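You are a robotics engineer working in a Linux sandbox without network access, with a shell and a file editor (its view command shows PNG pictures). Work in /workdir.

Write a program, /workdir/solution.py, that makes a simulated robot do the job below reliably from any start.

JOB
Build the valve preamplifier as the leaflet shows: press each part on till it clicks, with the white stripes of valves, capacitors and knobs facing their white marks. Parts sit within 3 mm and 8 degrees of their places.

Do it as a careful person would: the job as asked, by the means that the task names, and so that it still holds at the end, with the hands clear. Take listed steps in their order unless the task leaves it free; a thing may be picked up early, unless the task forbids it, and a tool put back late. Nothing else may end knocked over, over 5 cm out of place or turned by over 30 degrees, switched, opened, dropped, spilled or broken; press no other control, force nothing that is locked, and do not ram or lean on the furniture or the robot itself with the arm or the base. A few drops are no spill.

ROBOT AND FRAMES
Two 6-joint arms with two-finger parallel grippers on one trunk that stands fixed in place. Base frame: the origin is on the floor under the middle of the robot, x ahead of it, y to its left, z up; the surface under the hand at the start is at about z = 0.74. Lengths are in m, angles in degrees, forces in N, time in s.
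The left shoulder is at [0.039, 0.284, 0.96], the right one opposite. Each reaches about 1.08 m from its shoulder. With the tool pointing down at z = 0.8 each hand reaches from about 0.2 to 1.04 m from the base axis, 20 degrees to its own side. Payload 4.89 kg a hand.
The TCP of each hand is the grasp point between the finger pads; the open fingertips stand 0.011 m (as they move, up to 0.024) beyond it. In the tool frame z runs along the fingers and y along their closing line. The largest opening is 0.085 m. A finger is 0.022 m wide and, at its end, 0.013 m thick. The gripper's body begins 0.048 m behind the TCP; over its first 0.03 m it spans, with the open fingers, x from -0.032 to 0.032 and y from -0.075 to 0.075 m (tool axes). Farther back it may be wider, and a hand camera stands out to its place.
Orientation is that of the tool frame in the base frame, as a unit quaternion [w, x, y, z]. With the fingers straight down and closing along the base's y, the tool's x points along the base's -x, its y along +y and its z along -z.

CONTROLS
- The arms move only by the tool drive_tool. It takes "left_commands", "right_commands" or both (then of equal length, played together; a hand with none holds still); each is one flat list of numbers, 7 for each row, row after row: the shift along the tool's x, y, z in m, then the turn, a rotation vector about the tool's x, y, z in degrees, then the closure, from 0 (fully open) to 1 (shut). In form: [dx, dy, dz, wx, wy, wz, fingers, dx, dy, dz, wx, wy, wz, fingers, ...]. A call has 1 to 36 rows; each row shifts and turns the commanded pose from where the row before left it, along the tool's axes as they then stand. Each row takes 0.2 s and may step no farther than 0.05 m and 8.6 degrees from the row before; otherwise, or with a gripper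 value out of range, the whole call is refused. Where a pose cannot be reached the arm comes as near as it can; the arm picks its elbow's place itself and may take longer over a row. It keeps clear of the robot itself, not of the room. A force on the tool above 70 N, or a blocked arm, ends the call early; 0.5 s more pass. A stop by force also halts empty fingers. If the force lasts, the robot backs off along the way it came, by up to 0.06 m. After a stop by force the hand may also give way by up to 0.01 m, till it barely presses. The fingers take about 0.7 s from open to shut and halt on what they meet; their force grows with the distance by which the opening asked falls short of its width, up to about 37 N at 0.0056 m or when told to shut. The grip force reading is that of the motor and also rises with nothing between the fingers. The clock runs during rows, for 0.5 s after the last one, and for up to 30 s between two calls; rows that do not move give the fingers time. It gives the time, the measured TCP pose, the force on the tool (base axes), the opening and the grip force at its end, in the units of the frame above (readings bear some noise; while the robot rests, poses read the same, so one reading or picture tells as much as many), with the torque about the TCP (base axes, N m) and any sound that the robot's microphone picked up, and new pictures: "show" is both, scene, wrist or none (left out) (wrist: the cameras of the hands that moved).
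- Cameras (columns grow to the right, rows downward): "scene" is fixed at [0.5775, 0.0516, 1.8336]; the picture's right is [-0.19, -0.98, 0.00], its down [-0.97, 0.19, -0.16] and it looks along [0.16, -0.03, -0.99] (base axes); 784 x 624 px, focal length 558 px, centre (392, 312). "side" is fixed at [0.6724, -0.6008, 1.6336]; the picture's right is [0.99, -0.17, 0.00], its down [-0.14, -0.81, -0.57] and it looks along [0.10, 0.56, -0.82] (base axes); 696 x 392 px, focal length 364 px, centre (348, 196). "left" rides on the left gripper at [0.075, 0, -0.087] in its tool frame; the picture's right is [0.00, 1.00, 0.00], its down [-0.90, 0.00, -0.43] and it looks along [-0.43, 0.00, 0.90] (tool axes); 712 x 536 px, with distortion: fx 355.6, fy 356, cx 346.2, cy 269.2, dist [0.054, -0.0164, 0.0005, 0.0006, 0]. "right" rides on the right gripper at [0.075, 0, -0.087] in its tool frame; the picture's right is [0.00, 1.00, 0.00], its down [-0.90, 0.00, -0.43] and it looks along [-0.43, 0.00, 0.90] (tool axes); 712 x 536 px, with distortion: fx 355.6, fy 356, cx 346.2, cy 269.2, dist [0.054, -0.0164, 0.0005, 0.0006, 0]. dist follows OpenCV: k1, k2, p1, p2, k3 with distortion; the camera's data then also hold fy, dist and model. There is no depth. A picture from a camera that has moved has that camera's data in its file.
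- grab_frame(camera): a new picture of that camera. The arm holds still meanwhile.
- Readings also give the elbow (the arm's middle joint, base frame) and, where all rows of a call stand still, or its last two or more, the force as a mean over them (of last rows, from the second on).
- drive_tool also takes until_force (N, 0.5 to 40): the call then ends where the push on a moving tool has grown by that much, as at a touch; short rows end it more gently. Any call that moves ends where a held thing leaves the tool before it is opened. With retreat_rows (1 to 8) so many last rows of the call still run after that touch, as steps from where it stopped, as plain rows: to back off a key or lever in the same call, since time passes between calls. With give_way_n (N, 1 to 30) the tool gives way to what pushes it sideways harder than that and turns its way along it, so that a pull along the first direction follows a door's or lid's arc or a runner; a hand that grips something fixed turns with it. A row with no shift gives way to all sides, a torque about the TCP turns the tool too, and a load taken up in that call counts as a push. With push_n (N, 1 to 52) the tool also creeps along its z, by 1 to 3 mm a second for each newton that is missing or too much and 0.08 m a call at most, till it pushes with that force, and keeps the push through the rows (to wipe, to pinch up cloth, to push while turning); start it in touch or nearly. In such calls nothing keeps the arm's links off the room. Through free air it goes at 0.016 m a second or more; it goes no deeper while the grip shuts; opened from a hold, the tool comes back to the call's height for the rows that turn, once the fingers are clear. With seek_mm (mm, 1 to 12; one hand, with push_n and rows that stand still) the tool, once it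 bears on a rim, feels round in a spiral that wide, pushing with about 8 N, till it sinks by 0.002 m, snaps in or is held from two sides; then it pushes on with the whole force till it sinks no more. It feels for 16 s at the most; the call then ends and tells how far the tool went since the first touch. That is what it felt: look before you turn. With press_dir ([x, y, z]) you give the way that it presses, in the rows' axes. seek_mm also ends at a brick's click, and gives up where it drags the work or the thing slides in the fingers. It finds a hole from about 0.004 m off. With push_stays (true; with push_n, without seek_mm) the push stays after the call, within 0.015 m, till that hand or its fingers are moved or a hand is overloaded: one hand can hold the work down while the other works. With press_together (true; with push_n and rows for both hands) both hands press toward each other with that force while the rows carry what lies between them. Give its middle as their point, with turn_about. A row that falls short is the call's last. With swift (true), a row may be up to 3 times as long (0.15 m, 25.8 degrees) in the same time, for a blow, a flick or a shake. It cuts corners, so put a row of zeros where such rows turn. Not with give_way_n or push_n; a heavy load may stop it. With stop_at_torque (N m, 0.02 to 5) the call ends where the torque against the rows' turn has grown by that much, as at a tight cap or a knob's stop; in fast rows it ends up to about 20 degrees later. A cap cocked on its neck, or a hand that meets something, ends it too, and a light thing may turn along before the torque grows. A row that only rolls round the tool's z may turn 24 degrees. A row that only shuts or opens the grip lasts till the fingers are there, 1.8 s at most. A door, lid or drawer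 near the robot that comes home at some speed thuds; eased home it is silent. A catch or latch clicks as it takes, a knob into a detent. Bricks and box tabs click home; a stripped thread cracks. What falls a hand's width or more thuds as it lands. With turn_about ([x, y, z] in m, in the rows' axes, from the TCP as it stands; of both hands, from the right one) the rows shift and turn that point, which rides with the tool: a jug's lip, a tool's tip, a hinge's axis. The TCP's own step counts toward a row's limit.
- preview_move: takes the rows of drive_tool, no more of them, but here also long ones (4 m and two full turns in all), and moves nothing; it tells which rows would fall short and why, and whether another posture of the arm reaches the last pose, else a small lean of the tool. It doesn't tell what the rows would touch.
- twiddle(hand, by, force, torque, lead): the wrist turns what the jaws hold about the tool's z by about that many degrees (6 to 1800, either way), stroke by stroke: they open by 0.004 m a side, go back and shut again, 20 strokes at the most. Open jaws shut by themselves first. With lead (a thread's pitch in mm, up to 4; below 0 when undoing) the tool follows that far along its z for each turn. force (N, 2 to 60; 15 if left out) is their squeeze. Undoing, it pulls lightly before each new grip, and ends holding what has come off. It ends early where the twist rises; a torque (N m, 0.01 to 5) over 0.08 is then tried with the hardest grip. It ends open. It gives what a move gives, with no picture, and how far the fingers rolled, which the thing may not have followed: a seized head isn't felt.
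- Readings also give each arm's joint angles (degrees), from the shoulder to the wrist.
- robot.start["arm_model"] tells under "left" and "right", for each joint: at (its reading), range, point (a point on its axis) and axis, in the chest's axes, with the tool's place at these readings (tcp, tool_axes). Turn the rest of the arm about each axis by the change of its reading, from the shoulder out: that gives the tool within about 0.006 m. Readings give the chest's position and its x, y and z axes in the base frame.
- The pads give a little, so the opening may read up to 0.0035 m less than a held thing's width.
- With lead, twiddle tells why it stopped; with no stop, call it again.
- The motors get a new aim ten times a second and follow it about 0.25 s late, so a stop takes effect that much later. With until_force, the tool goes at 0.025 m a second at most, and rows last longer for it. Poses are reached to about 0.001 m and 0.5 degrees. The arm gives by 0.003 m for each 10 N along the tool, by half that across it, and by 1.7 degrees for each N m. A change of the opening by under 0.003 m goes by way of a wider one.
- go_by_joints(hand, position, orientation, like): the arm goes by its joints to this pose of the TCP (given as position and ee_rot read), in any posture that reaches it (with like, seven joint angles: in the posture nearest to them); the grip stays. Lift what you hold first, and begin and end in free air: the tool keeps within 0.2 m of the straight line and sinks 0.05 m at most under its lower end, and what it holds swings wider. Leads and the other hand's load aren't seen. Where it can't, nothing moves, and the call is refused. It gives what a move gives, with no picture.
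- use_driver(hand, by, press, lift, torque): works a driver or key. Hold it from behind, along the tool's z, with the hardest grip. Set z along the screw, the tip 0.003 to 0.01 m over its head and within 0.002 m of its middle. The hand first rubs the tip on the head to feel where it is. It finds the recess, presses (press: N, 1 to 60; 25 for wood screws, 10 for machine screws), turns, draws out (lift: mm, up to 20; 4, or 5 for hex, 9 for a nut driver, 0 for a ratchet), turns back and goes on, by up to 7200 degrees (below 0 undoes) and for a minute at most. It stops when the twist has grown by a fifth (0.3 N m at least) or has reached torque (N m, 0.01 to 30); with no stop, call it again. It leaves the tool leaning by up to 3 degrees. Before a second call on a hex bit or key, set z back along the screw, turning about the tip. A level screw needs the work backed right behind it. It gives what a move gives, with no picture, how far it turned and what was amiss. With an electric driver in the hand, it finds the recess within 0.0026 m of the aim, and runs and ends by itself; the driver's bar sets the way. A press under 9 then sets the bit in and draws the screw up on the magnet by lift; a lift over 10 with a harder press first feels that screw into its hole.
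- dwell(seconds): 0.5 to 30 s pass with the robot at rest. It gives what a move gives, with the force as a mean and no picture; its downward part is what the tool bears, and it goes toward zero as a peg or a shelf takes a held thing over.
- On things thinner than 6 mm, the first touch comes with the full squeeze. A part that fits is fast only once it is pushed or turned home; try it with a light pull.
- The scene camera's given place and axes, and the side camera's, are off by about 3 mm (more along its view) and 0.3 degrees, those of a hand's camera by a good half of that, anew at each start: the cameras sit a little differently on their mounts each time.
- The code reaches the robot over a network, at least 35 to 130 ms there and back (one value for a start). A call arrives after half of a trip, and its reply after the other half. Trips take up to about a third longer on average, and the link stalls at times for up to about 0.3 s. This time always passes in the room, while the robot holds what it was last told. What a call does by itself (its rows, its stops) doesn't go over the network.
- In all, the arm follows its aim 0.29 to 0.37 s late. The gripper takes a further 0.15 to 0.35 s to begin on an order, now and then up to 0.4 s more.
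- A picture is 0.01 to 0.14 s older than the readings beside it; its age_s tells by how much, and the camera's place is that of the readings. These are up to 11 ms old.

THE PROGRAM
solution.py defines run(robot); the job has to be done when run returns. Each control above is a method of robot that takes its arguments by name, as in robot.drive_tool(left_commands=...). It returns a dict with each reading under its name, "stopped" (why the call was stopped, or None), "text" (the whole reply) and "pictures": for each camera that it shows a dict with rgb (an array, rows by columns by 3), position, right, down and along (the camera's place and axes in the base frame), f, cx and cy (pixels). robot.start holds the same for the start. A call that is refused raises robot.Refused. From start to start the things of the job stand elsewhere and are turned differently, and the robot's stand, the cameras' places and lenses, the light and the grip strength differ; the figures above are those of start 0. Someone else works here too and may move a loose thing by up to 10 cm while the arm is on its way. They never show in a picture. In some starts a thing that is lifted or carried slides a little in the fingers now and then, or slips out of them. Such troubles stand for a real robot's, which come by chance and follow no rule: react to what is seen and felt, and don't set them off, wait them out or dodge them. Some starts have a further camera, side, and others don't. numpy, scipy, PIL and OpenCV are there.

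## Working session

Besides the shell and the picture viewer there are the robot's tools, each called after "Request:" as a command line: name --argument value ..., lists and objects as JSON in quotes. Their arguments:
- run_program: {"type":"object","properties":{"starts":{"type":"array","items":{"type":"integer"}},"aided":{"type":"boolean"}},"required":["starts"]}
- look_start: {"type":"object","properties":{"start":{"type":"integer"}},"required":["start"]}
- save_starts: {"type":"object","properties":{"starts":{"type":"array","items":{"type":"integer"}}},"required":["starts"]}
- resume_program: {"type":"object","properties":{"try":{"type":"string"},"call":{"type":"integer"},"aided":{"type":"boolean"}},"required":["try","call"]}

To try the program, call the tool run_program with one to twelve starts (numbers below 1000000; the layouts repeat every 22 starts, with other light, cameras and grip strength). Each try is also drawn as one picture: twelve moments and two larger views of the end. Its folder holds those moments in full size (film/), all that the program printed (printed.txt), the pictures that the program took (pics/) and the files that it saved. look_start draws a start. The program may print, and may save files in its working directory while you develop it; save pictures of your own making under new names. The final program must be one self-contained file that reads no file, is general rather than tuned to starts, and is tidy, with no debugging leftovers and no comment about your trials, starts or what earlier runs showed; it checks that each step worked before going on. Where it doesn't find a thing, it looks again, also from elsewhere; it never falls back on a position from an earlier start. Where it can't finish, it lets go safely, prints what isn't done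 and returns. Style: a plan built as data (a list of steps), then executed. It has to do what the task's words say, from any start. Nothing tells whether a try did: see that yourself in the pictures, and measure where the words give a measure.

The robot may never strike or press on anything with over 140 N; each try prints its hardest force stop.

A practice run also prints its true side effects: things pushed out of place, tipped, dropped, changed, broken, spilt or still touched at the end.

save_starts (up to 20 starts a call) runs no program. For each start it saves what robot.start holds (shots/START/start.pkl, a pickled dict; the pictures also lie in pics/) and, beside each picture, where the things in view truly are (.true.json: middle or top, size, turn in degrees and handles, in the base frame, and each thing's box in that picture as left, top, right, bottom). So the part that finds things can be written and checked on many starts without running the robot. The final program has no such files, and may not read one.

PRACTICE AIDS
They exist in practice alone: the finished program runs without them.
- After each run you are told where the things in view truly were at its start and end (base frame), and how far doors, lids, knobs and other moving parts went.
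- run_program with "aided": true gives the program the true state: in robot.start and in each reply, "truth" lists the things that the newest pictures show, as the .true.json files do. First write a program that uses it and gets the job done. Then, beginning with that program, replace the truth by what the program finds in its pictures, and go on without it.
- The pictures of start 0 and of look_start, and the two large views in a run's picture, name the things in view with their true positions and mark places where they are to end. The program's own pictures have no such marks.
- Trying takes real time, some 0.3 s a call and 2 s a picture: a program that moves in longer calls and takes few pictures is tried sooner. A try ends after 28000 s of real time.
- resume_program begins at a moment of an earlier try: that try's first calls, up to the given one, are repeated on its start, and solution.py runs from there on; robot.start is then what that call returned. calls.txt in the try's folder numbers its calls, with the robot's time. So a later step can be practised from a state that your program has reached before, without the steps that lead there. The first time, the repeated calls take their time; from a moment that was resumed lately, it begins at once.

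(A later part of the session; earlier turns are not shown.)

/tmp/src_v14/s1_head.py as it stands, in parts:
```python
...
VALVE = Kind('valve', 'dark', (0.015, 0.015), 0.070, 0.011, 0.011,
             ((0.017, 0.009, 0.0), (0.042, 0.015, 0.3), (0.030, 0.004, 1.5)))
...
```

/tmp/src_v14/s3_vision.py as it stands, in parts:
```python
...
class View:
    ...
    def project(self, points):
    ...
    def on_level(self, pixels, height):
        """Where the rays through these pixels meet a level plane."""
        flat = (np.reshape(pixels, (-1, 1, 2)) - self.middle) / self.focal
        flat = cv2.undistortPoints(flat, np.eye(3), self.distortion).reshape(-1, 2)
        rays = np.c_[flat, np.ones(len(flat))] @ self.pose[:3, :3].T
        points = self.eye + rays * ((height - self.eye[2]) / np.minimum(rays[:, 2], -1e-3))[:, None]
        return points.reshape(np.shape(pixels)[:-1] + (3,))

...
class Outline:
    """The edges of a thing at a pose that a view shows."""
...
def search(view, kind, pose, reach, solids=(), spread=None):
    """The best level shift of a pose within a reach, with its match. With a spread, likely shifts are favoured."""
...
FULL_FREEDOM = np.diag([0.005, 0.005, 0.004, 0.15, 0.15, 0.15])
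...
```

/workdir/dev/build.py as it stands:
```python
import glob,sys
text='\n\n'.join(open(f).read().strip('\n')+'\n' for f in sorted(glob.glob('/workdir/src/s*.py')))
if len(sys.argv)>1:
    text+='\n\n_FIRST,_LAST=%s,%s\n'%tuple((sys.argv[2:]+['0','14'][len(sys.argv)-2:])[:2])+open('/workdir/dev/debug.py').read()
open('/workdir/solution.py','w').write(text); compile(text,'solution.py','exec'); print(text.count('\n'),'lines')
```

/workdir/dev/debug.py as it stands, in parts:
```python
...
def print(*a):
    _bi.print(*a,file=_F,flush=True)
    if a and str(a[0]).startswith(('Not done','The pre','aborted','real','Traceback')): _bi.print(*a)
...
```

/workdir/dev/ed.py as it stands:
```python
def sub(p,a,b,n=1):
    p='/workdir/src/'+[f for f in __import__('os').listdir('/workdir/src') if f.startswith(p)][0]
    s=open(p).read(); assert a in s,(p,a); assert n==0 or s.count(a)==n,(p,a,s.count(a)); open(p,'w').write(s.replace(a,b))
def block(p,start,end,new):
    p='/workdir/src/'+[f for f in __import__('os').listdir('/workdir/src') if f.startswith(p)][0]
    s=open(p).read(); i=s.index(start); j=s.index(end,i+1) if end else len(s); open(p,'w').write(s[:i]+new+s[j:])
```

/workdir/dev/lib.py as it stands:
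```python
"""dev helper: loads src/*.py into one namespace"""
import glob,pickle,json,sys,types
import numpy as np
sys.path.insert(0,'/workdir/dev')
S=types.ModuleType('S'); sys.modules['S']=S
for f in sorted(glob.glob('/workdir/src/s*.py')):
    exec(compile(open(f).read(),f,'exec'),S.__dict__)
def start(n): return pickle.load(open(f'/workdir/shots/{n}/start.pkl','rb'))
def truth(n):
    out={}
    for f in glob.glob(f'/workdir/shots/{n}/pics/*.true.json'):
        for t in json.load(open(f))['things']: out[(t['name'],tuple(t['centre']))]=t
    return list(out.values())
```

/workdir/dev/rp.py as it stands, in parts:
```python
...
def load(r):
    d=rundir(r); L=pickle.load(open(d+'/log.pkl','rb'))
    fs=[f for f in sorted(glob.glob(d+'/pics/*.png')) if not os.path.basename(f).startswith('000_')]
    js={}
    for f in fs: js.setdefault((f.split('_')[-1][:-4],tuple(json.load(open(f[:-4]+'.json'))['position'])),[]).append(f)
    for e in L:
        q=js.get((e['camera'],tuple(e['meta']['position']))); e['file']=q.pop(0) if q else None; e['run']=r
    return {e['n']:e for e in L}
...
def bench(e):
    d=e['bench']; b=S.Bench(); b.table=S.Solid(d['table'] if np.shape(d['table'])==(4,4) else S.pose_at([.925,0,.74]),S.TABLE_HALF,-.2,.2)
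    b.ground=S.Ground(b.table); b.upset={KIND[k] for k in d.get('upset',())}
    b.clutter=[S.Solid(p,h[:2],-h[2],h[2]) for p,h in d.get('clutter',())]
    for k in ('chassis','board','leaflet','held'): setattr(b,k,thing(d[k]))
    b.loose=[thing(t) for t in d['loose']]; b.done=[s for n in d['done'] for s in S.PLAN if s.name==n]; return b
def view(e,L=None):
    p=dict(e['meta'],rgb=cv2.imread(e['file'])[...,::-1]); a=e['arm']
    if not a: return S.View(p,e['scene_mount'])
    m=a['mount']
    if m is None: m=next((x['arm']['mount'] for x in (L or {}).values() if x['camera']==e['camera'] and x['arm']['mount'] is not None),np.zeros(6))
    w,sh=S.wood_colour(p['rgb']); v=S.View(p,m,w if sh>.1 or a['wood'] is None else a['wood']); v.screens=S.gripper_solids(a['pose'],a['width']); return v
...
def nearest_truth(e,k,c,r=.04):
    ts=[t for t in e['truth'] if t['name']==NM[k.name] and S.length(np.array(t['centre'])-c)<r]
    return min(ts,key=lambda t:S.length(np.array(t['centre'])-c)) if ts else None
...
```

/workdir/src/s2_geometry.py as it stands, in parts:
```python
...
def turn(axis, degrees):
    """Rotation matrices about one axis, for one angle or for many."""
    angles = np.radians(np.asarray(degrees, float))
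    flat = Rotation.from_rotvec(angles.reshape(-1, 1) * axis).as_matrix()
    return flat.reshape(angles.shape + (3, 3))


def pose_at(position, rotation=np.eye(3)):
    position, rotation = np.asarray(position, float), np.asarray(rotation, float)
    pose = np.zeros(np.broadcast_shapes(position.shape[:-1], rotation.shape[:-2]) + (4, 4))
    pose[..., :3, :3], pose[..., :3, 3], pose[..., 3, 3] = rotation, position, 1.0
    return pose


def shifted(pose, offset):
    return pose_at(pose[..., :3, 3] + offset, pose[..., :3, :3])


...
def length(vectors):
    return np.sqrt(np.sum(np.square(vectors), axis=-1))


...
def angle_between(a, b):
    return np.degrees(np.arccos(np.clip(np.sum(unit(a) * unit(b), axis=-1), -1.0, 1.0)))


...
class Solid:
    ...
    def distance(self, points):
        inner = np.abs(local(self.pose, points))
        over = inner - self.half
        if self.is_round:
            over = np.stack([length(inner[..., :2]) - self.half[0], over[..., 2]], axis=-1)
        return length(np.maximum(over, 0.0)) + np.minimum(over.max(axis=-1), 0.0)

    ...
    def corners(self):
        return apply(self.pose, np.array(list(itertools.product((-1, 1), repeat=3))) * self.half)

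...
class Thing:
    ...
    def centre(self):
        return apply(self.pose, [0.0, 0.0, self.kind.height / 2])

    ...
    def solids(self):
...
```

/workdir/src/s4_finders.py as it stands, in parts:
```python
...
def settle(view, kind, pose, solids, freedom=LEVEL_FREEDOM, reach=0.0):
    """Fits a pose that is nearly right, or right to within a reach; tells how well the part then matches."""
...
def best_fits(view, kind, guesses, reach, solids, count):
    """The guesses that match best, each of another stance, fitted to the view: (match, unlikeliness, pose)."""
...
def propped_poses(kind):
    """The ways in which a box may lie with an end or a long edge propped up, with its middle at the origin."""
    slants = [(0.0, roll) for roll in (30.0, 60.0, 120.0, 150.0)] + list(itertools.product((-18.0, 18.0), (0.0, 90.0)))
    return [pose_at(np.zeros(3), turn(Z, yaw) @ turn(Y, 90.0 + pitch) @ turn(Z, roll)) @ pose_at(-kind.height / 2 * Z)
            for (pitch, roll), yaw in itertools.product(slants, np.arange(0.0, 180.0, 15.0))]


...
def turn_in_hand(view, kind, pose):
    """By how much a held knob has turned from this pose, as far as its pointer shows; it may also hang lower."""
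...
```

```bash
cd /workdir; dev/dv <<'E'
from ed import *
block('s4','def propped_poses(','def turn_in_hand(','''def propped_poses(kind):
    """The ways in which a part may lie with an end or a long edge propped up, with its middle at the origin."""
    slants = list(itertools.product((-20.0, 20.0), (0.0,) if kind.is_round else (0.0, 90.0)))
    slants += [(0.0, roll) for roll in (30.0, 60.0, 120.0, 150.0) if not kind.is_round]
    return [pose_at(np.zeros(3), turn(Z, yaw) @ turn(Y, 90.0 + pitch) @ turn(Z, roll)) @ pose_at(-kind.height / 2 * Z)
            for (pitch, roll), yaw in itertools.product(slants, np.arange(0.0, 360.0 if kind is VALVE else 180.0, 15.0))]


def grounded(view, kind, pose, level):
    """The pose moved along the line of sight till the part's lowest point lies on a level."""
    part = Thing(kind, pose)
    rise = level - part.skin()[:, 2].min()
    return shifted(pose, view.on_level(view.project(part.centre), part.centre[2] + rise) - part.centre)


def leaning_fit(view, part, solids, props):
    """The best match of a part that leans on one of the props, about where it seems to be, and that pose."""
    kind, skin, poses = part.kind, part.skin(), [part.pose]
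    lowest = skin[:, 2].min()
    props = [prop for prop in props if prop.distance(skin).min() < 0.02 and prop.corners()[:, 2].max() > lowest + 0.006]
    if props and not (kind.is_round and part.is_upright):
        guesses = [(grounded(view, kind, shifted(pose, part.centre), lowest), 0.0) for pose in propped_poses(kind)]
        poses += [pose for *_, pose in best_fits(view, kind, guesses, 0.012, solids, 3)]
    best = 0.0, part.pose
    for pose in poses if props else ():
        score, pose = settle(view, kind, pose, solids, FULL_FREEDOM, 0.005)
        leaning = Thing(kind, grounded(view, kind, pose, lowest))
        gap = min(prop.distance(leaning.skin(0.004)).min() for prop in props)
        if score > best[0] and abs(gap) < 0.004 and not leaning.is_upright:
            best = score, leaning.pose
    return best


''')
E
python3 dev/build.py debug; cat > dev/t_lean2.py <<'E'
from rp import *
import sys
R=[]
for st in map(int,sys.argv[1:]):
    L=load((16,st))
    for n,e in L.items():
        if e['camera']=='scene' or not e['truth'] or e['by'][1]=='look_down_on': continue
        b=bench(e); v=None
        for p in b.loose:
            k=p.kind; eye=np.array(e['meta']['position'])
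            if S.length(p.centre-eye)>.3 or (k.is_round and p.is_upright): continue
            v=v or view(e,L); sol=b.solids(p,b.board)
            if e['arm']['load'] is not None: continue
            share=S.Outline(v,k,p.pose,sol).share
            t=nearest_truth(e,k,p.centre,.02)
            if share<.55 or not t: continue
            s0,p0=S.settle(v,k,S.search(v,k,p.pose,.012,sol)[1],sol)
            if p.is_upright and s0>.88: continue
            t0=time.time(); s,q=S.leaning_fit(v,S.Thing(k,p0),sol,b.solids(p))
            if s>s0+.01 and not (st==153 and k is S.OUTPUT and 160<n<280): print(st,n,k.name,'share %.2f level %.2f lean %.2f'%(share,s0,s),'tilt %.0f>%.0f true %d z %.3f'%(S.angle_between(p0[:3,2],S.Z),S.angle_between(q[:3,2],S.Z),t['tilt'],t['centre'][2]),(1000*(S.Thing(k,q).centre-t['centre'])).round())
            R.append(s-s0)
print(len(R),'views')
E
(dev/dv t_lean2.py 144 145 146 147 148 149 > /tmp/a.txt &  dev/dv t_lean2.py 150 151 152 153 138 139 > /tmp/b.txt; wait); cat /tmp/a.txt /tmp/b.txt
```

```text
2437 lines
149 24 capacitor share 1.00 level 0.92 lean 0.97 tilt 90>113 true 67 z 0.758 [ 1. -3.  2.]
149 26 capacitor share 1.00 level 0.92 lean 0.94 tilt 90>68 true 67 z 0.758 [ 0. -4.  2.]
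149 28 capacitor share 1.00 level 0.91 lean 0.98 tilt 90>109 true 67 z 0.758 [ 1. -5.  1.]
149 30 capacitor share 1.00 level 0.69 lean 0.99 tilt 90>109 true 67 z 0.758 [ 3. -2.  1.]
149 32 capacitor share 1.00 level 0.72 lean 0.97 tilt 90>113 true 67 z 0.758 [ 1. -3.  2.]
149 34 capacitor share 1.00 level 0.91 lean 0.94 tilt 90>68 true 67 z 0.758 [ 0. -4.  2.]
149 36 capacitor share 1.00 level 0.91 lean 0.97 tilt 90>113 true 67 z 0.758 [ 1. -4.  2.]
149 38 capacitor share 1.00 level 0.73 lean 0.98 tilt 90>113 true 67 z 0.758 [ 2. -3.  2.]
149 40 capacitor share 0.91 level 0.47 lean 0.81 tilt 90>115 true 67 z 0.758 [ 0. -3.  3.]
149 75 capacitor share 1.00 level 0.86 lean 0.92 tilt 90>111 true 67 z 0.758 [ 1. -4.  2.]
149 77 capacitor share 1.00 level 0.85 lean 0.97 tilt 90>113 true 67 z 0.758 [ 0. -3.  3.]
149 83 capacitor share 1.00 level 0.92 lean 0.98 tilt 90>109 true 67 z 0.758 [ 1. -5.  1.]
149 85 capacitor share 1.00 level 0.71 lean 1.00 tilt 90>71 true 67 z 0.758 [ 3. -2.  1.]
149 87 capacitor share 1.00 level 0.66 lean 0.97 tilt 90>113 true 67 z 0.758 [ 1. -4.  2.]
149 89 capacitor share 1.00 level 0.85 lean 1.00 tilt 90>70 true 67 z 0.758 [ 2. -3.  2.]
149 107 capacitor share 1.00 level 0.71 lean 0.97 tilt 90>113 true 67 z 0.758 [ 1. -3.  2.]
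149 109 capacitor share 1.00 level 0.93 lean 0.95 tilt 90>73 true 67 z 0.758 [ 0. -4.  1.]
149 111 capacitor share 1.00 level 0.91 lean 0.98 tilt 90>113 true 67 z 0.758 [ 1. -3.  3.]
149 113 capacitor share 1.00 level 0.74 lean 1.00 tilt 90>117 true 67 z 0.758 [ 1. -3.  3.]
149 115 capacitor share 1.00 level 0.79 lean 0.84 tilt 90>73 true 67 z 0.758 [ 2. -2.  1.]
149 267 capacitor share 1.00 level 0.72 lean 0.93 tilt 90>111 true 67 z 0.758 [ 0. -3.  2.]
149 269 capacitor share 1.00 level 0.70 lean 0.83 tilt 90>113 true 67 z 0.758 [ 1. -3.  2.]
122 views
185 views
```

```bash
cd /workdir; ls; ls src dev; wc -l src/*; grep -n "lean_score" src/*
```

```text
dev
pics
runs
shots
solution.py
src
start0
t2.py
tools_mont.py
v
dev:
ba0.py
build.py
cal0.pkl
cam.py
colstat.py
debug.py
dv
e1.py
ed.py
kin.py
lg.sh
lib.py
mont.py
rp.py
t_big.py
t_drop.py
t_end.py
t_f.py
t_hand.py
t_lean.py
t_lean2.py
t_loc.py
t_nudge.py
t_parts.py
t_plan.py
t_rev.py
t_seq.py
t_stance.py
t_w.py
top.py
x1.py
x2.py
x3.py
x4.py
xb.py
xch.py
xlib.py

src:
s1_head.py
s2_geometry.py
s3_vision.py
s4_finders.py
s5_bench.py
s6_planner.py
s7_arm.py
s8_builder.py
   105 src/s1_head.py
   340 src/s2_geometry.py
   370 src/s3_vision.py
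   370 src/s4_finders.py
   191 src/s5_bench.py
   452 src/s6_planner.py
   130 src/s7_arm.py
   359 src/s8_builder.py
  2317 total
src/s5_bench.py:87:            lean_score, lean_pose = leaning_fit(view, Thing(kind, pose), solids, self.solids(part))
src/s5_bench.py:88:            if lean_score > max(score + 0.08, SURE) and (share > 0.8 or is_same_stance(kind, lean_pose, pose)):
src/s5_bench.py:89:                score, pose = lean_score, restance(part, lean_pose, pose)
```

```bash
cd /workdir; cat src/s5*
```

```text
# ------------------------------------------------------------------ what is known of the table

class Bench:
    """The things on the table, as last seen."""

    def __init__(self):
        self.chassis = self.board = self.leaflet = self.table = self.ground = None
        self.loose, self.done, self.phantoms, self.clutter = [], [], [], []
        self.upset = set()         # the kinds of which a part may have fallen
        self.held = None

    def seat(self, step):
        return self.chassis.pose @ pose_at(step.seat, turn(Z, step.faces))

    def slabs(self):
        return [slab for slab in (self.chassis, self.board) if slab]

    def solids(self, *without):
        mounted = [Thing(step.kind, self.seat(step)) for step in self.done]
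        things = [*self.slabs(), self.leaflet, *mounted, *self.loose]
        return solids_of(thing for thing in things if thing and thing not in without) + self.clutter

    def loose_of(self, kind):
        return [part for part in self.loose if part.kind is kind]

    def open_steps(self, kind):
        return [step for step in PLAN if step.kind is kind and step not in self.done]

    def missing(self, kind):
        known = [*self.loose, *self.done, *([self.held] if self.held else [])]
        return sum(step.kind is kind for step in PLAN) - sum(item.kind is kind for item in known)

    def find_furnishings(self, view):
        """Finds the table, the chassis, the board and the leaflet."""
        self.table = self.table or find_table(view)
        self.ground = self.ground or Ground(self.table)
        self.chassis = find_furnishing(view, CHASSIS, self.table, self.chassis)
        self.board = find_furnishing(view, BOARD, self.table, self.board)
        self.leaflet = find_furnishing(view, LEAFLET, self.table, self.leaflet)

    def observe(self, view, is_thorough=False):
        """Brings the loose parts up to date from a view, and looks there for those that are missing.

        A thorough look also considers parts that have fallen over, or on to the chassis.
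        """
        self.revisit_board(view)
        shown = [self.revisit(view, part) for part in sorted(self.loose, key=lambda part: length(part.centre - view.eye))]
        missing = {kind for kind in KINDS if self.missing(kind) > 0}
        if missing:
            covers = self.solids(*self.slabs(), *self.loose) + solids_of(filter(None, shown)) + view.screens
            free = view.blot(table_mask(view, self.table), covers)
            self.discover(view, free, 0.0, view.blot(np.ones_like(free), self.chassis.solids()))
            if is_thorough or missing & self.upset:
                self.look_round_valves(view)
                self.discover(view, view.blot(free, solids_of(self.loose_of(SHIELD))), 1.0)
        self.ground.enter(view, [solid for solid in self.solids() if solid not in self.clutter])
        self.clutter = self.ground.clutter()

    def revisit_board(self, view):
        """Refines the board's pose from a close view, or marks the board as lost."""
        board, solids = self.board, self.solids(self.board)
        distance = length(board.centre - view.eye) if board else np.inf
        share = Outline(view, BOARD, board.pose, solids).share if distance < 0.40 else 0.0
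        if share > 0.35:
            pose = search(view, BOARD, board.pose, 0.010, solids)[1]
            score, pose = snap_to_edges(view, BOARD, pose, LEVEL_FREEDOM, solids, (6.0, 4.0, 3.0, 2.0, 1.5))
            if score < FOUND:
                board.seen_from = np.inf
            elif share > 0.5 and distance < 1.25 * board.seen_from:
                board.pose, board.seen_from = pose, distance

    def revisit(self, view, part):
        """Checks a part against a view; gives it as that view shows it, or None if it is gone."""
        kind, distance, solids = part.kind, length(part.centre - view.eye), self.solids(part, self.board)
        share = Outline(view, kind, part.pose, solids).share
        is_overview = view.eye[2] > TABLE + 0.7
        if share < 0.55 or (distance > 0.38 and not is_overview):
            return part
        spread = part.spread + view.spread(part.centre) + 0.001 ** 2 * np.eye(2)
        is_vague = max(distance, part.seen_from) > 0.5 and not (kind.is_round and part.is_upright)
        tries = [search(view, kind, twisted(part.pose, np.r_[np.zeros(5), np.radians(yaw)], part.centre), 0.012, solids, spread)
                 for yaw in ((-12.0, -6.0, 0.0, 6.0, 12.0) if is_vague else (0.0,))]
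        score, pose = settle(view, kind, max(tries, key=lambda item: item[0])[1], solids)
        if distance < CLOSE and share > 0.8 and (score < SURE or not part.knows_stance):
            score, pose = self.reconsider(view, part, pose, solids)
        if distance < CLOSE and (score < (FOUND if kind.is_round else 0.88) or not Thing(kind, pose).is_upright):
            lean_score, lean_pose = leaning_fit(view, Thing(kind, pose), solids, self.solids(part))
            if lean_score > max(score + 0.08, SURE) and (share > 0.8 or is_same_stance(kind, lean_pose, pose)):
                score, pose = lean_score, restance(part, lean_pose, pose)
        if score < LOST and share > 0.8:
            self.loose.remove(part)
            if part.seen_from > 0.5 and not is_overview:
                self.phantoms.append(part)
            return None
        shown = Thing(kind, pose, distance, view.spread(part.centre) / share ** 4)
        if score > FOUND and not is_overview:
            if strangeness(shown.centre - part.centre, spread) > 4.0 and share > 0.8:
                part.forget()
            blend(part, shown)
            if distance < CLOSE:
                read_marks(view, part, pose, solids)
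        return shown

    def reconsider(self, view, part, pose, solids):
        """Lets a close view decide how a part stands or lies; gives the match and the pose that it favours."""
        kind = part.kind
        score, best, lead = likeliest_stance(view, Thing(kind, pose), self.slabs(), solids, kind in self.upset)
        if not is_same_stance(kind, best, pose) and (score < NEW or (part.knows_stance and lead < 0.1)):
            return settle(view, kind, pose, solids)
        best = restance(part, best, pose)
        part.certainty += lead * (score > FOUND)
        return score, best

    def discover(self, view, free, odds, region=1.0):
        """Adds the missing parts that show where the picture is free, and marks those places as taken."""
        for colour in dict.fromkeys(kind.colour for kind in KINDS):
            kinds = [kind for kind in KINDS if kind.colour == colour]
            if all(self.missing(kind) <= 0 for kind in kinds):
                continue
            solids = self.solids(self.board)
            where = free * region * (table_mask(view, self.table, (0.0,), -0.006) if colour == 'dark' else 1.0)
            found = [fit for kind in kinds for fit in find_parts(view, kind, where, self.slabs(), solids, odds)]
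            for score, kind, pose in sorted(found, key=lambda fit: -fit[0]):
                part = Thing(kind, pose)
                part.seen_from, part.spread = length(part.centre - view.eye), view.spread(part.centre)
                if score > NEW and sample(free * region, view.project(part.centre)) > 0.5 and self.has_room_for(part):
                    self.loose.append(part)
                    view.blot(free, part.solids())
                    if part.seen_from < CLOSE:
                        read_marks(view, part, pose, solids)

    def look_round_valves(self, view):
        """Adds a missing shield that has dropped over one of the mounted valves."""
        for step in self.open_steps(SHIELD):
            seat, solids = self.seat(step), self.solids()
            if self.missing(SHIELD) > 0 and all(length((part.centre - seat[:3, 3])[:2]) > 0.03 for part in self.loose):
                guesses = [(shifted(seat, rise * Z), 0.0) for rise in (0.0, SHIELD.entry)]
                for score, _, pose in best_fits(view, SHIELD, guesses, 0.004, solids, 1):
                    if score > NEW and Outline(view, SHIELD, pose, solids).share > 0.55:
                        self.loose.append(Thing(SHIELD, pose))

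    def has_room_for(self, part):
        """Whether a newly seen part can be real. A close look outvotes a far one."""
        axis = apply(part.pose, np.linspace(0.25, 0.75, 3)[:, None] * part.kind.height * Z)
        if self.table.distance(part.centre) > 0.02:
            return False
        if any(solid.distance(axis).min() < 0.4 * min(part.kind.half[0], 0.015) for solid in self.solids()):
            return False
        if part.seen_from > 0.5 and any(old.kind is part.kind and length(old.centre - part.centre) < 0.01 for old in self.phantoms):
            return False
        if self.missing(part.kind) <= 0:
            rivals = [other for other in self.loose if other.kind is part.kind and other.seen_from > 0.5]
            if part.seen_from > CLOSE or not rivals:
                return False
            self.loose = [other for other in self.loose if other not in rivals]
        return True


def restance(part, pose, old):
    """A newly fitted pose, named like the old one if it is the same stance; if not, the part is doubted afresh."""
    kind = part.kind
    if not is_same_stance(kind, pose, old):
        part.forget()
        part.pose = pose
        return pose
    pose = pose if pose[:3, 2] @ old[:3, 2] > 0.0 else flipped(kind, pose)
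    return spun(pose, bearing(old[:3, 0] @ pose[:3, :3]) if kind.is_round else 180.0 * (old[:3, 0] @ pose[:3, 0] < 0.0))


def blend(part, shown):
    """Moves a part toward where a view shows it, as far as that view is the surer."""
    gain = part.spread @ np.linalg.inv(part.spread + shown.spread)
    centre = part.centre + np.r_[gain @ (shown.centre - part.centre)[:2], 0.0]
    if shown.seen_from < 1.25 * part.seen_from:
        part.pose, centre[2] = shown.pose, shown.centre[2]
    part.pose = shifted(part.pose, centre - part.centre)
    part.spread = part.spread - gain @ part.spread + 0.0005 ** 2 * np.eye(2)
    part.seen_from = min(part.seen_from, shown.seen_from)


def read_marks(view, part, pose, solids):
    """Turns a part's frame so that it agrees with the end and the stripe that the view shows at this pose."""
    kind, verdict = part.kind, end_verdict(view, part.kind, pose, solids)
    if verdict is False:
        part.pose, pose = flipped(kind, part.pose), flipped(kind, pose)
    part.knows_top |= verdict is not None
    angle, blank = stripe_angle(view, kind, pose, solids) if kind.is_marked else (0.0, [])
    part.blank_sides += blank
    if angle is not None:
        part.pose, part.knows_face = spun(part.pose, angle), True
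        part.knows_top |= kind in KNOBS
```

```bash
cd /workdir; cat src/s7*; cat src/s8*
```

```text
# ------------------------------------------------------------------ driving an arm

STRIDE, SWIVEL, MOST_ROWS = 0.046, 8.0, 36       # the most that a row shifts and turns, and rows to a call
TOUCH, PULL = 4.0, 9.0                           # the forces at which a guarded move and a light pull end


def paced(effort):
    """Shares of a way, one for each row, that begin and end gently; 'effort' is its length in full rows."""
    count = int(np.ceil(effort)) + 2
    speeds = np.minimum(np.minimum(np.arange(count) + 1, count - np.arange(count)), 3)
    return np.cumsum(speeds) / speeds.sum()


def between(start, goal, shares):
    """Poses on the straight way from one pose to another."""
    twist = Rotation.from_matrix(start[:3, :3].T @ goal[:3, :3]).as_rotvec()
    return pose_at(start[:3, 3] + shares[:, None] * (goal[:3, 3] - start[:3, 3]),
                   start[:3, :3] @ Rotation.from_rotvec(shares[:, None] * twist).as_matrix())


def effort_of(start, goal):
    return np.max(np.array(difference(start, goal)) / (STRIDE, SWIVEL))


class Arm:
    """One arm with its gripper and its camera."""

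    def __init__(self, robot, hand):
        self.robot, self.hand = robot, hand
        self.mount = self.wood = None          # what is known of its camera
        self.leg = self.load = None            # the carry that it is on, and the part's pose in the tool's frame
        self.has_clicked = False
        self.read(robot.start)
        self.opening = self.width

    def read(self, reply):
        w, x, y, z = reply[f'{self.hand}_ee_rot']
        self.pose = pose_at(reply[f'{self.hand}_position'], Rotation.from_quat([x, y, z, w]).as_matrix())
        self.joints = np.delete(reply[f'{self.hand}_joint angles'], 2)
        self.width, self.force = reply[f'{self.hand}_width'], np.array(reply[f'{self.hand}_contact_force'])
        self.stop = reply.get('stopped') or ''
        self.has_clicked |= any(sound in str(reply.get('heard')) for sound in ('snap', 'click'))

    @property
    def is_parked(self):
        return difference(self.pose, parking(self.hand))[0] < 0.02

    def follow(self, poses, **options):
        """Drives the tool through the poses, a row to each; tells whether it went all the way."""
        steps = inverse(np.array([self.pose, *poses[:-1]])) @ poses
        closure = np.clip(1.0 - self.opening / FULL_OPENING, 0.0, 1.0)
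        rows = np.c_[steps[:, :3, 3], Rotation.from_matrix(steps[:, :3, :3]).as_rotvec(degrees=True), np.full(len(steps), closure)]
        for first in range(0, len(rows), MOST_ROWS):
            reply = self.robot.drive_tool(**{f'{self.hand}_commands': rows[first:first + MOST_ROWS].ravel().tolist()}, **options)
            self.read(reply)
            if self.stop:
                return False
        return True

    def glide(self, goal, **options):
        """Moves the tool straight to a pose; tells whether it went all the way."""
        return self.follow(between(self.pose, goal, paced(effort_of(self.pose, goal))), **options)

    def feel_along(self, goal):
        """Moves slowly to a pose, or till the tool touches something."""
        count = int(np.ceil(max(2.0 * effort_of(self.pose, goal), 1.0)))
        self.follow(between(self.pose, goal, np.arange(1, count + 1) / count), until_force=TOUCH)

    def come_down(self, goal):
        """Feels its way down to a pose from right above it; tells whether it got there."""
        above = shifted(goal, (self.pose[2, 3] - goal[2, 3]) * Z)
        if np.any(np.array(difference(self.pose, above)) > (0.0025, 3.0)):
            self.glide(above)
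        self.feel_along(goal)
        return self.pose[2, 3] - goal[2, 3] < (0.003 if self.stop else 0.007)

    def rise(self):
        self.glide(shifted(self.pose, HOVER * Z))

    def settle(self, goal):
        """Takes out what is left of a move's error."""
        for _ in range(3):
            if np.all(np.array(difference(self.pose, goal)) < (0.0009, 0.6)):
                break
            self.follow([goal])

    def travel(self, goal, solids):
        """Moves through free air, round the solids."""
        load = self.leg and Thing(self.leg.part.kind, self.load).skin(0.02)
        path = plan_path(self.hand, self.pose, goal, max(self.width, self.opening), solids, load)
        tools = forward_kinematics(self.hand, path)[0]
        efforts = np.cumsum([0.0] + [effort_of(*pair) + 1e-6 for pair in zip(tools, tools[1:])])
        joints = np.stack([np.interp(paced(efforts[-1]) * efforts[-1], efforts, column) for column in path.T], axis=1)
        has_arrived = self.follow([*forward_kinematics(self.hand, joints)[0], goal])
        if not has_arrived or np.any(np.array(difference(self.pose, goal)) > (0.008, 3.0)):
            raise Setback(f'the {self.hand} arm was stopped on its way')

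    def set_opening(self, opening):
        self.opening = opening
        self.follow([self.pose])

    def is_closed_on(self, grip):
        return -0.0045 < self.width - grip.width < 0.003

    def height_over(self, place):
        """How far above a place the held part is, unless it has slid in the fingers."""
        return (self.pose @ self.load)[2, 3] - place[2, 3]

    def push_home(self, force):
        """Presses straight down, feeling round for the hole; tells whether the part has found it."""
        self.follow([self.pose], push_n=force, seek_mm=5.0, press_dir=(-self.pose[2, :3]).tolist())
        return self.has_clicked or 'it sank' in self.stop

    def bear_down(self, force):
        """Presses straight down on a part that has found its hole."""
        self.follow([self.pose] * 10, push_n=force, press_dir=(-self.pose[2, :3]).tolist())

    def draw_out(self, height):
        """Lifts the gripped part with no more than a light pull; tells whether it came."""
        self.follow([self.pose] * 3)
        return self.glide(shifted(self.pose, height * Z), until_force=PULL + max(self.force[2], 0.0)) or self.width < 0.01

    def look(self):
        picture = self.robot.grab_frame(camera=self.hand)['pictures'][self.hand]
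        wood, share = wood_colour(picture['rgb'])
        if share > 0.1 or self.wood is None:
            self.wood = wood
        view = View(picture, np.zeros(6) if self.mount is None else self.mount, self.wood)
        view.screens = gripper_solids(self.pose, self.width)
        return view
# ------------------------------------------------------------------ doing the job

ATTEMPTS, MOST_MOVES, MOST_LOOKS = 12, 16, 4
MOST_SLIDE = 0.032         # how much lower than it was gripped a part may come to hang
SWEEP = [(x, y) for row, y in enumerate(np.linspace(0.5, -0.6, 6)) for x in (0.70, 0.95)[::(-1) ** row]]


class Builder:
    """Carries out the plan."""

    def __init__(self, robot):
        self.robot, self.bench = robot, Bench()
        self.arms = {hand: Arm(robot, hand) for hand in SIDES}
        self.scene_mount, self.scene_axes = np.zeros(6), np.eye(3)
        self.jammed = []           # the steps whose part is stuck short of its seat

    def build(self, plan):
        if self.persist(self.prepare):
            for step in plan * 2:          # a step that cannot be done in its turn gets a second chance at the end
                if step not in self.bench.done and step.after in ('', *(done.name for done in self.bench.done)):
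                    self.persist(self.fit, step)
        self.persist(self.park)
        left = [step.name for step in plan if step not in self.bench.done or step in self.jammed]
        print('Not done: ' + ', '.join(left) if left else 'The preamplifier is built.')

    def persist(self, task, *arguments):
        """Does a task; after a setback it frees the hands, takes stock and tries again. Tells whether it worked."""
        for attempt in range(ATTEMPTS):
            try:
                if attempt:
                    self.survey()
                task(*arguments)
                return True
            except (Setback, Impasse, self.robot.Refused) as trouble:
                print(f'Setback: {trouble}')
                for arm in self.arms.values():
                    self.let_go(arm)
                if isinstance(trouble, Impasse):
                    break
        return False

    # -------------------------------------------------------------- moving about

    def park(self, but=None):
        for hand, arm in self.arms.items():
            if hand != but and not arm.is_parked:
                arm.travel(parking(hand), self.bench.solids())

    def go(self, hand, tool, opening=0.0):
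        """Brings a hand to a pose, with the other one out of the way."""
        self.park(but=hand)
        arm = self.arms[hand]
        if not arm.leg:
            arm.opening = opening
        arm.travel(tool, self.bench.solids())
        return arm

    # -------------------------------------------------------------- looking

    def prepare(self):
        if not self.bench.chassis:
            self.survey()
        for hand in ('right', 'left'):
            if self.arms[hand].mount is None:
                self.calibrate(hand)

    def survey(self):
        """Looks at the whole table from above, with the arms out of the way."""
        self.park()
        view = View(self.robot.grab_frame(camera='scene')['pictures']['scene'], self.scene_mount)
        self.scene_axes = view.pose[:3, :3]
        self.bench.find_furnishings(view)
        if not self.bench.chassis:
            raise Setback('the chassis is not in sight')
        self.bench.observe(view, is_thorough=True)

    def look_down_on(self, hand, target, distance, roll=0.0):
        """A steep view of a point, with the wrist rolled about so far."""
        tools, joints, eyes = look_poses(hand, target, (distance,), self.bench.solids())
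        if not len(tools):
            raise Setback(f'the {hand} hand cannot get a view')
        costs = np.abs(joints[:, 5] - roll) + 2.0 * np.abs(angle_between(eyes - target, Z) - 20.0) + 0.3 * np.abs(joints[:, 4] - 90.0)
        return self.go(hand, tools[costs.argmin()], FULL_OPENING).look()

    def calibrate(self, hand):
        """Works out how a hand's camera sits on its mount, and where the chassis is, from three looks at it."""
        bench, chassis = self.bench, self.bench.chassis
        views = [self.look_down_on(hand, chassis.pose[:3, 3] + DECK * Z, 0.22, roll * SIDES[hand]) for roll in (-110.0, 0.0, 110.0)]
        pose, mount = fit_chassis(views, chassis.pose, bench.solids(chassis), reach=0.016)
        if pose is None:
            bench.chassis = None
            raise Setback('the print on the chassis is not where it should be')
        self.arms[hand].mount = mount
        if chassis.seen_from > CLOSE:
            error = pose[:3, 3] - chassis.pose[:3, 3]
            self.scene_mount[:3] += error @ self.scene_axes
            for thing in (bench.board, bench.leaflet, *bench.loose):
                if thing and thing.seen_from > 0.5:
                    thing.pose = shifted(thing.pose, error)
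        chassis.pose, chassis.seen_from = pose, 0.22
        for view in views:
            bench.observe(view)

    def locate_chassis(self, view, hand):
        """Brings the chassis's pose up to date, where a hand's view shows enough of its print."""
        chassis, solids = self.bench.chassis, self.bench.solids(self.bench.chassis)
        if landmarks_in_sight(view, chassis.pose, solids).sum() >= 15:
            pose = fit_chassis([view], chassis.pose, solids, self.arms[hand].mount, 0.004 if chassis.seen_from < CLOSE else 0.016)[0]
            chassis.seen_from = np.inf if pose is None else 0.22
            if pose is None:
                raise Setback('the chassis is not where it was')
            chassis.pose = pose

    def inspect(self, part):
        """Looks at a part from close by till its place, its stance, its top and its stripe are known, or no look helps."""
        for _ in range(2 * MOST_LOOKS):
            if part not in self.bench.loose or len(part.looks) >= MOST_LOOKS or part.is_known:
                break
            look = plan_look(self.bench, part, {hand: (arm.joints, not arm.is_parked) for hand, arm in self.arms.items()})
            if not look:
                break
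            hand, tool, eye = look
            part.looks.append(eye)
            self.bench.observe(self.go(hand, tool, FULL_OPENING).look())
        if part.blank_sides and not part.knows_face:
            part.pose = spun(part.pose, bearing(unseen_sides(part).sum(axis=0) + 0.01 * Y))

    def find(self, kind):
        """The loose parts of a kind, once every loose part has been inspected; searches the table where there is none."""
        for place in (None, *SWEEP, None):
            for _ in range(MOST_LOOKS):
                parts = list(self.bench.loose)
                for part in sorted(parts, key=lambda part: -part.centre[1]):
                    self.inspect(part)
                if parts == self.bench.loose:
                    break
            if self.bench.loose_of(kind):
                return self.bench.loose_of(kind)
            if place:
                self.bench.observe(self.look_down_on(nearer_hand(place), np.array([*place, TABLE]), 0.30), is_thorough=True)
            else:
                self.survey()
        raise Impasse(f'no {kind.name} is to be found')

    # -------------------------------------------------------------- handling the parts

    def fit(self, step):
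        """Brings a part to its seat, in as many carries as that takes."""
        if self.bench.chassis.seen_from > CLOSE:
            middle = self.bench.chassis.pose[:3, 3] + DECK * Z
            self.locate_chassis(self.look_down_on(nearer_hand(middle), middle, 0.22), nearer_hand(middle))
        for _ in range(MOST_MOVES):
            if step in self.bench.done:
                return
            if self.bench.board and np.isinf(self.bench.board.seen_from):
                self.survey()
            move = choose_move(self.bench, self.find(step.kind), step)
            try:
                if isinstance(move, Nudge):
                    self.nudge(move)
                elif self.pick(move):
                    self.deliver(self.arms[move.hand], step)
            except Setback:
                move.part.setbacks += 1
                self.bench.upset.add(move.part.kind)
                raise
        raise Setback(f'{step.name} takes too many moves')

    def approach(self, part, hand, tool, opening):
        """Brings a hand over a tool pose that is meant for a part; tells whether the part is still where it was."""
        planned = part.pose
        self.bench.observe(self.go(hand, shifted(tool, HOVER * Z), opening).look())
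        return part in self.bench.loose and np.all(np.array(difference(planned, part.pose)) < (0.006, 8.0))

    def nudge(self, nudge):
        """Pushes a part along with the shut fingers; where it ends is then found by looking."""
        arm, part, planned, heading = self.arms[nudge.hand], nudge.part, nudge.part.centre, unit(nudge.way)
        if self.approach(part, nudge.hand, nudge.tool, 0.0):
            part.nudges += 1
            tool = shifted(nudge.tool, (part.centre - planned) * [1.0, 1.0, 0.0])
            if arm.come_down(tool):
                arm.feel_along(shifted(tool, nudge.way + RUN_UP * heading))
                part.pose = shifted(part.pose, max((arm.pose - tool)[:3, 3] @ heading - RUN_UP, 0.0) * heading)
                arm.glide(shifted(arm.pose, -RUN_UP * heading))
            part.forget()
            self.bench.upset.add(part.kind)
            arm.rise()

    def pick(self, leg):
        """Grips the leg's part and lifts it; tells False where the plan turns out to hold no longer."""
        bench, arm, part, grip = self.bench, self.arms[leg.hand], leg.part, leg.grip
        if (not self.approach(part, leg.hand, part.pose @ grip.tool, grip.opening) or (leg.is_last and not part.knows_face)
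                or not is_accessible(leg.hand, part.pose @ grip.tool, grip, bench.solids(part))):
            return False
        arm.has_clicked, tool = False, part.pose @ grip.tool
        is_down = arm.come_down(tool)
        if is_down:
            arm.settle(tool)
            arm.set_opening(0.0)
        if not (is_down and arm.is_closed_on(grip)):
            arm.set_opening(max(grip.opening, arm.width + SLACK * is_down))
            part.forget()
            part.snags.append(tool)
            raise Setback(f'the fingers did not {"close on" if is_down else "get down to"} the {part.kind.name}')
        arm.leg, arm.load = leg, pose_at(local(arm.pose, tool[:3, 3]) * [1.0, 0.0, 1.0]) @ inverse(grip.tool)
        bench.loose.remove(part)
        bench.held = part
        for step in bench.open_steps(part.kind):
            if length(bench.seat(step)[:3, 3] - part.pose[:3, 3]) < 0.02 and part.is_upright and not arm.draw_out(0.015):
                self.coax(arm, bench.seat(step))
                self.finish(arm, step)
                return False
        arm.rise()
        return True

    def deliver(self, arm, step):
        """Carries the held part to its leg's goal, which moves along with the chassis or the board under it."""
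        bench, leg, kind = self.bench, arm.leg, arm.leg.part.kind
        self.carry(arm, leg.goal)
        view = arm.look()
        angle = turn_in_hand(view, kind, arm.pose @ arm.load) if leg.is_last and kind in KNOBS else 0.0
        view.screens += Thing(kind, arm.pose @ arm.load).solids()
        base = next((slab for slab in bench.slabs() if slab.is_under(leg.goal[:3, 3])), None)
        before = base and base.pose
        bench.observe(view)
        if leg.is_last:
            self.locate_chassis(view, arm.hand)
        elif base and np.isinf(base.seen_from):
            raise Setback(f'the {base.kind.name} is not where it was')
        goal = base.pose @ inverse(before) @ leg.goal if base else leg.goal
        if abs(angle) > 4.0:
            arm.load = spun(arm.load, angle)
            if not is_accessible(arm.hand, goal @ inverse(arm.load), leg.grip, bench.solids()):
                raise Setback(f'the {kind.name} has turned in the fingers')
        if leg.is_last:
            self.press(arm, goal, step)
        elif self.put_down(arm, goal):
            self.leave(arm, goal)
        else:
            raise Setback(f'the {kind.name} does not come to rest')

    def carry(self, arm, goal):
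        if arm.is_closed_on(arm.leg.grip):
            self.go(arm.hand, shifted(goal @ inverse(arm.load), HOVER * Z))
        if not arm.is_closed_on(arm.leg.grip):
            raise Setback(f'the {arm.leg.part.kind.name} has left the fingers')

    def lower(self, arm, goal, entry=0.011):
        """Brings the held part down on a place till it touches; tells how far above the place it then is."""
        tool = goal @ inverse(arm.load)
        if arm.come_down(shifted(tool, (entry + 0.003) * Z)):
            arm.settle(shifted(tool, (entry + 0.003) * Z))
            arm.feel_along(shifted(tool, -0.012 * Z))
        return arm.height_over(goal)

    def put_down(self, arm, goal):
        """Lowers the held part on a resting place, feeling for a hole where there is one; tells whether it rests there."""
        height = self.lower(arm, goal)
        if arm.leg.part.kind.pins and goal[2, 2] > 0.98 and self.bench.board and self.bench.board.is_under(goal[:3, 3]):
            if 0.005 < height < 0.020:
                arm.push_home(8.0)
            return abs(arm.height_over(goal)) < 0.007
        return -0.010 < height < MOST_SLIDE

    def press(self, arm, seat, step):
        """Presses the held part on till it clicks. Where it does not, it is drawn out and tried beside the seat, or turned."""
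        arm.has_clicked, kind, leg = False, step.kind, arm.leg
        turned = [spun(seat, count * kind.play) for count in (1, -1, 2, -2) if kind.pins]
        beside = [shifted(seat, offset) for offset in 0.0025 * radial([0.0, 120.0, 240.0])]
        for aim in (seat, beside[0], *turned[:2], *beside[1:], *turned[2:]):
            if aim is not seat and not is_accessible(arm.hand, aim @ inverse(arm.load), leg.grip, self.bench.solids()):
                continue
            height = self.lower(arm, aim, kind.entry)
            if height > kind.entry + MOST_SLIDE or not arm.is_closed_on(leg.grip):
                break
            has_sunk = arm.has_clicked or (kind is SHIELD and height < 0.003) or arm.push_home(18.0)
            if has_sunk or arm.height_over(seat) < min(height, kind.entry) - 0.003 or height < kind.entry - 0.004:
                self.coax(arm, seat)
            height = arm.height_over(seat)
            arm.load = inverse(arm.pose) @ shifted(arm.pose @ arm.load, max(-height, 0.0) * Z)
            if arm.has_clicked or not arm.draw_out(max(kind.entry - max(height, 0.0), 0.0) + 0.004):
                return self.finish(arm, step)
            if kind is SHIELD and height < 0.003:
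                # A shield looks the same from both ends, but clicks only with its foot down.
                arm.load, leg.part.pose = flipped(SHIELD, arm.load), flipped(SHIELD, leg.part.pose)
                break
        self.bench.chassis.seen_from = np.inf
        raise Setback(f'{step.name} did not click')

    def coax(self, arm, seat):
        """Presses harder on a part that is halfway in, and gives it slack to right itself."""
        grip = arm.leg.grip
        for attempt, (push, force) in enumerate([(arm.bear_down, 26.0), (arm.push_home, 30.0), (arm.bear_down, 38.0)]):
            if arm.has_clicked or not arm.is_closed_on(grip) or arm.height_over(seat) < -0.005:
                break
            if attempt:
                arm.set_opening(grip.width + 0.005)
                arm.set_opening(0.0)
            push(force)

    def finish(self, arm, step):
        """Lets go of a part that is fast on its seat."""
        if not arm.has_clicked and arm.height_over(self.bench.seat(step)) > 0.005:
            self.jammed.append(step)
        elif step.kind in KNOBS:
            self.line_up(arm, step)
        self.bench.done.append(step)
        self.release(arm)

    def line_up(self, arm, step):
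        """Turns a seated knob till its pointer faces its mark."""
        seat = self.bench.seat(step)
        for _ in range(3):
            angle = turn_in_hand(arm.look(), step.kind, seat)
            tool = twisted(arm.pose, np.r_[np.zeros(5), -np.radians(angle)], seat[:3, 3])
            if not 3.5 < abs(angle) < 30.0 or not is_accessible(arm.hand, tool, arm.leg.grip, self.bench.solids()):
                break
            arm.glide(tool, stop_at_torque=0.6)

    def leave(self, arm, goal):
        """Leaves the held part where it has come to rest."""
        part = arm.leg.part
        part.pose = shifted(goal, ((arm.pose @ arm.load)[:3, 3] - goal[:3, 3]) * [1.0, 1.0, 0.0])
        part.looks, part.blank_sides, part.spread = [], [], 0.002 ** 2 * np.eye(2)
        if arm.leg.grip.is_awkward:
            part.forget()
        self.bench.loose.append(part)
        self.release(arm)

    def release(self, arm):
        arm.set_opening(arm.leg.grip.opening)
        arm.leg = self.bench.held = None
        arm.rise()

    def let_go(self, arm):
        """Frees a hand after a setback: a part that it still holds goes back to where it came from."""
        if arm.pose[2, 3] < TABLE + 0.18:
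            arm.rise()
        for _ in range(ATTEMPTS):
            if not arm.leg or arm.width < 0.01:
                break
            part = arm.leg.part
            try:
                self.go(arm.hand, shifted(part.pose @ inverse(arm.load), HOVER * Z))
            except Setback:
                continue
            self.put_down(arm, part.pose)
            self.leave(arm, part.pose)
            part.forget()
        if arm.leg and arm.width < 0.01:
            arm.leg = self.bench.held = None


def nearer_hand(place):
    return 'left' if place[1] > 0.0 else 'right'


def run(robot):
    Builder(robot).build(PLAN)
```

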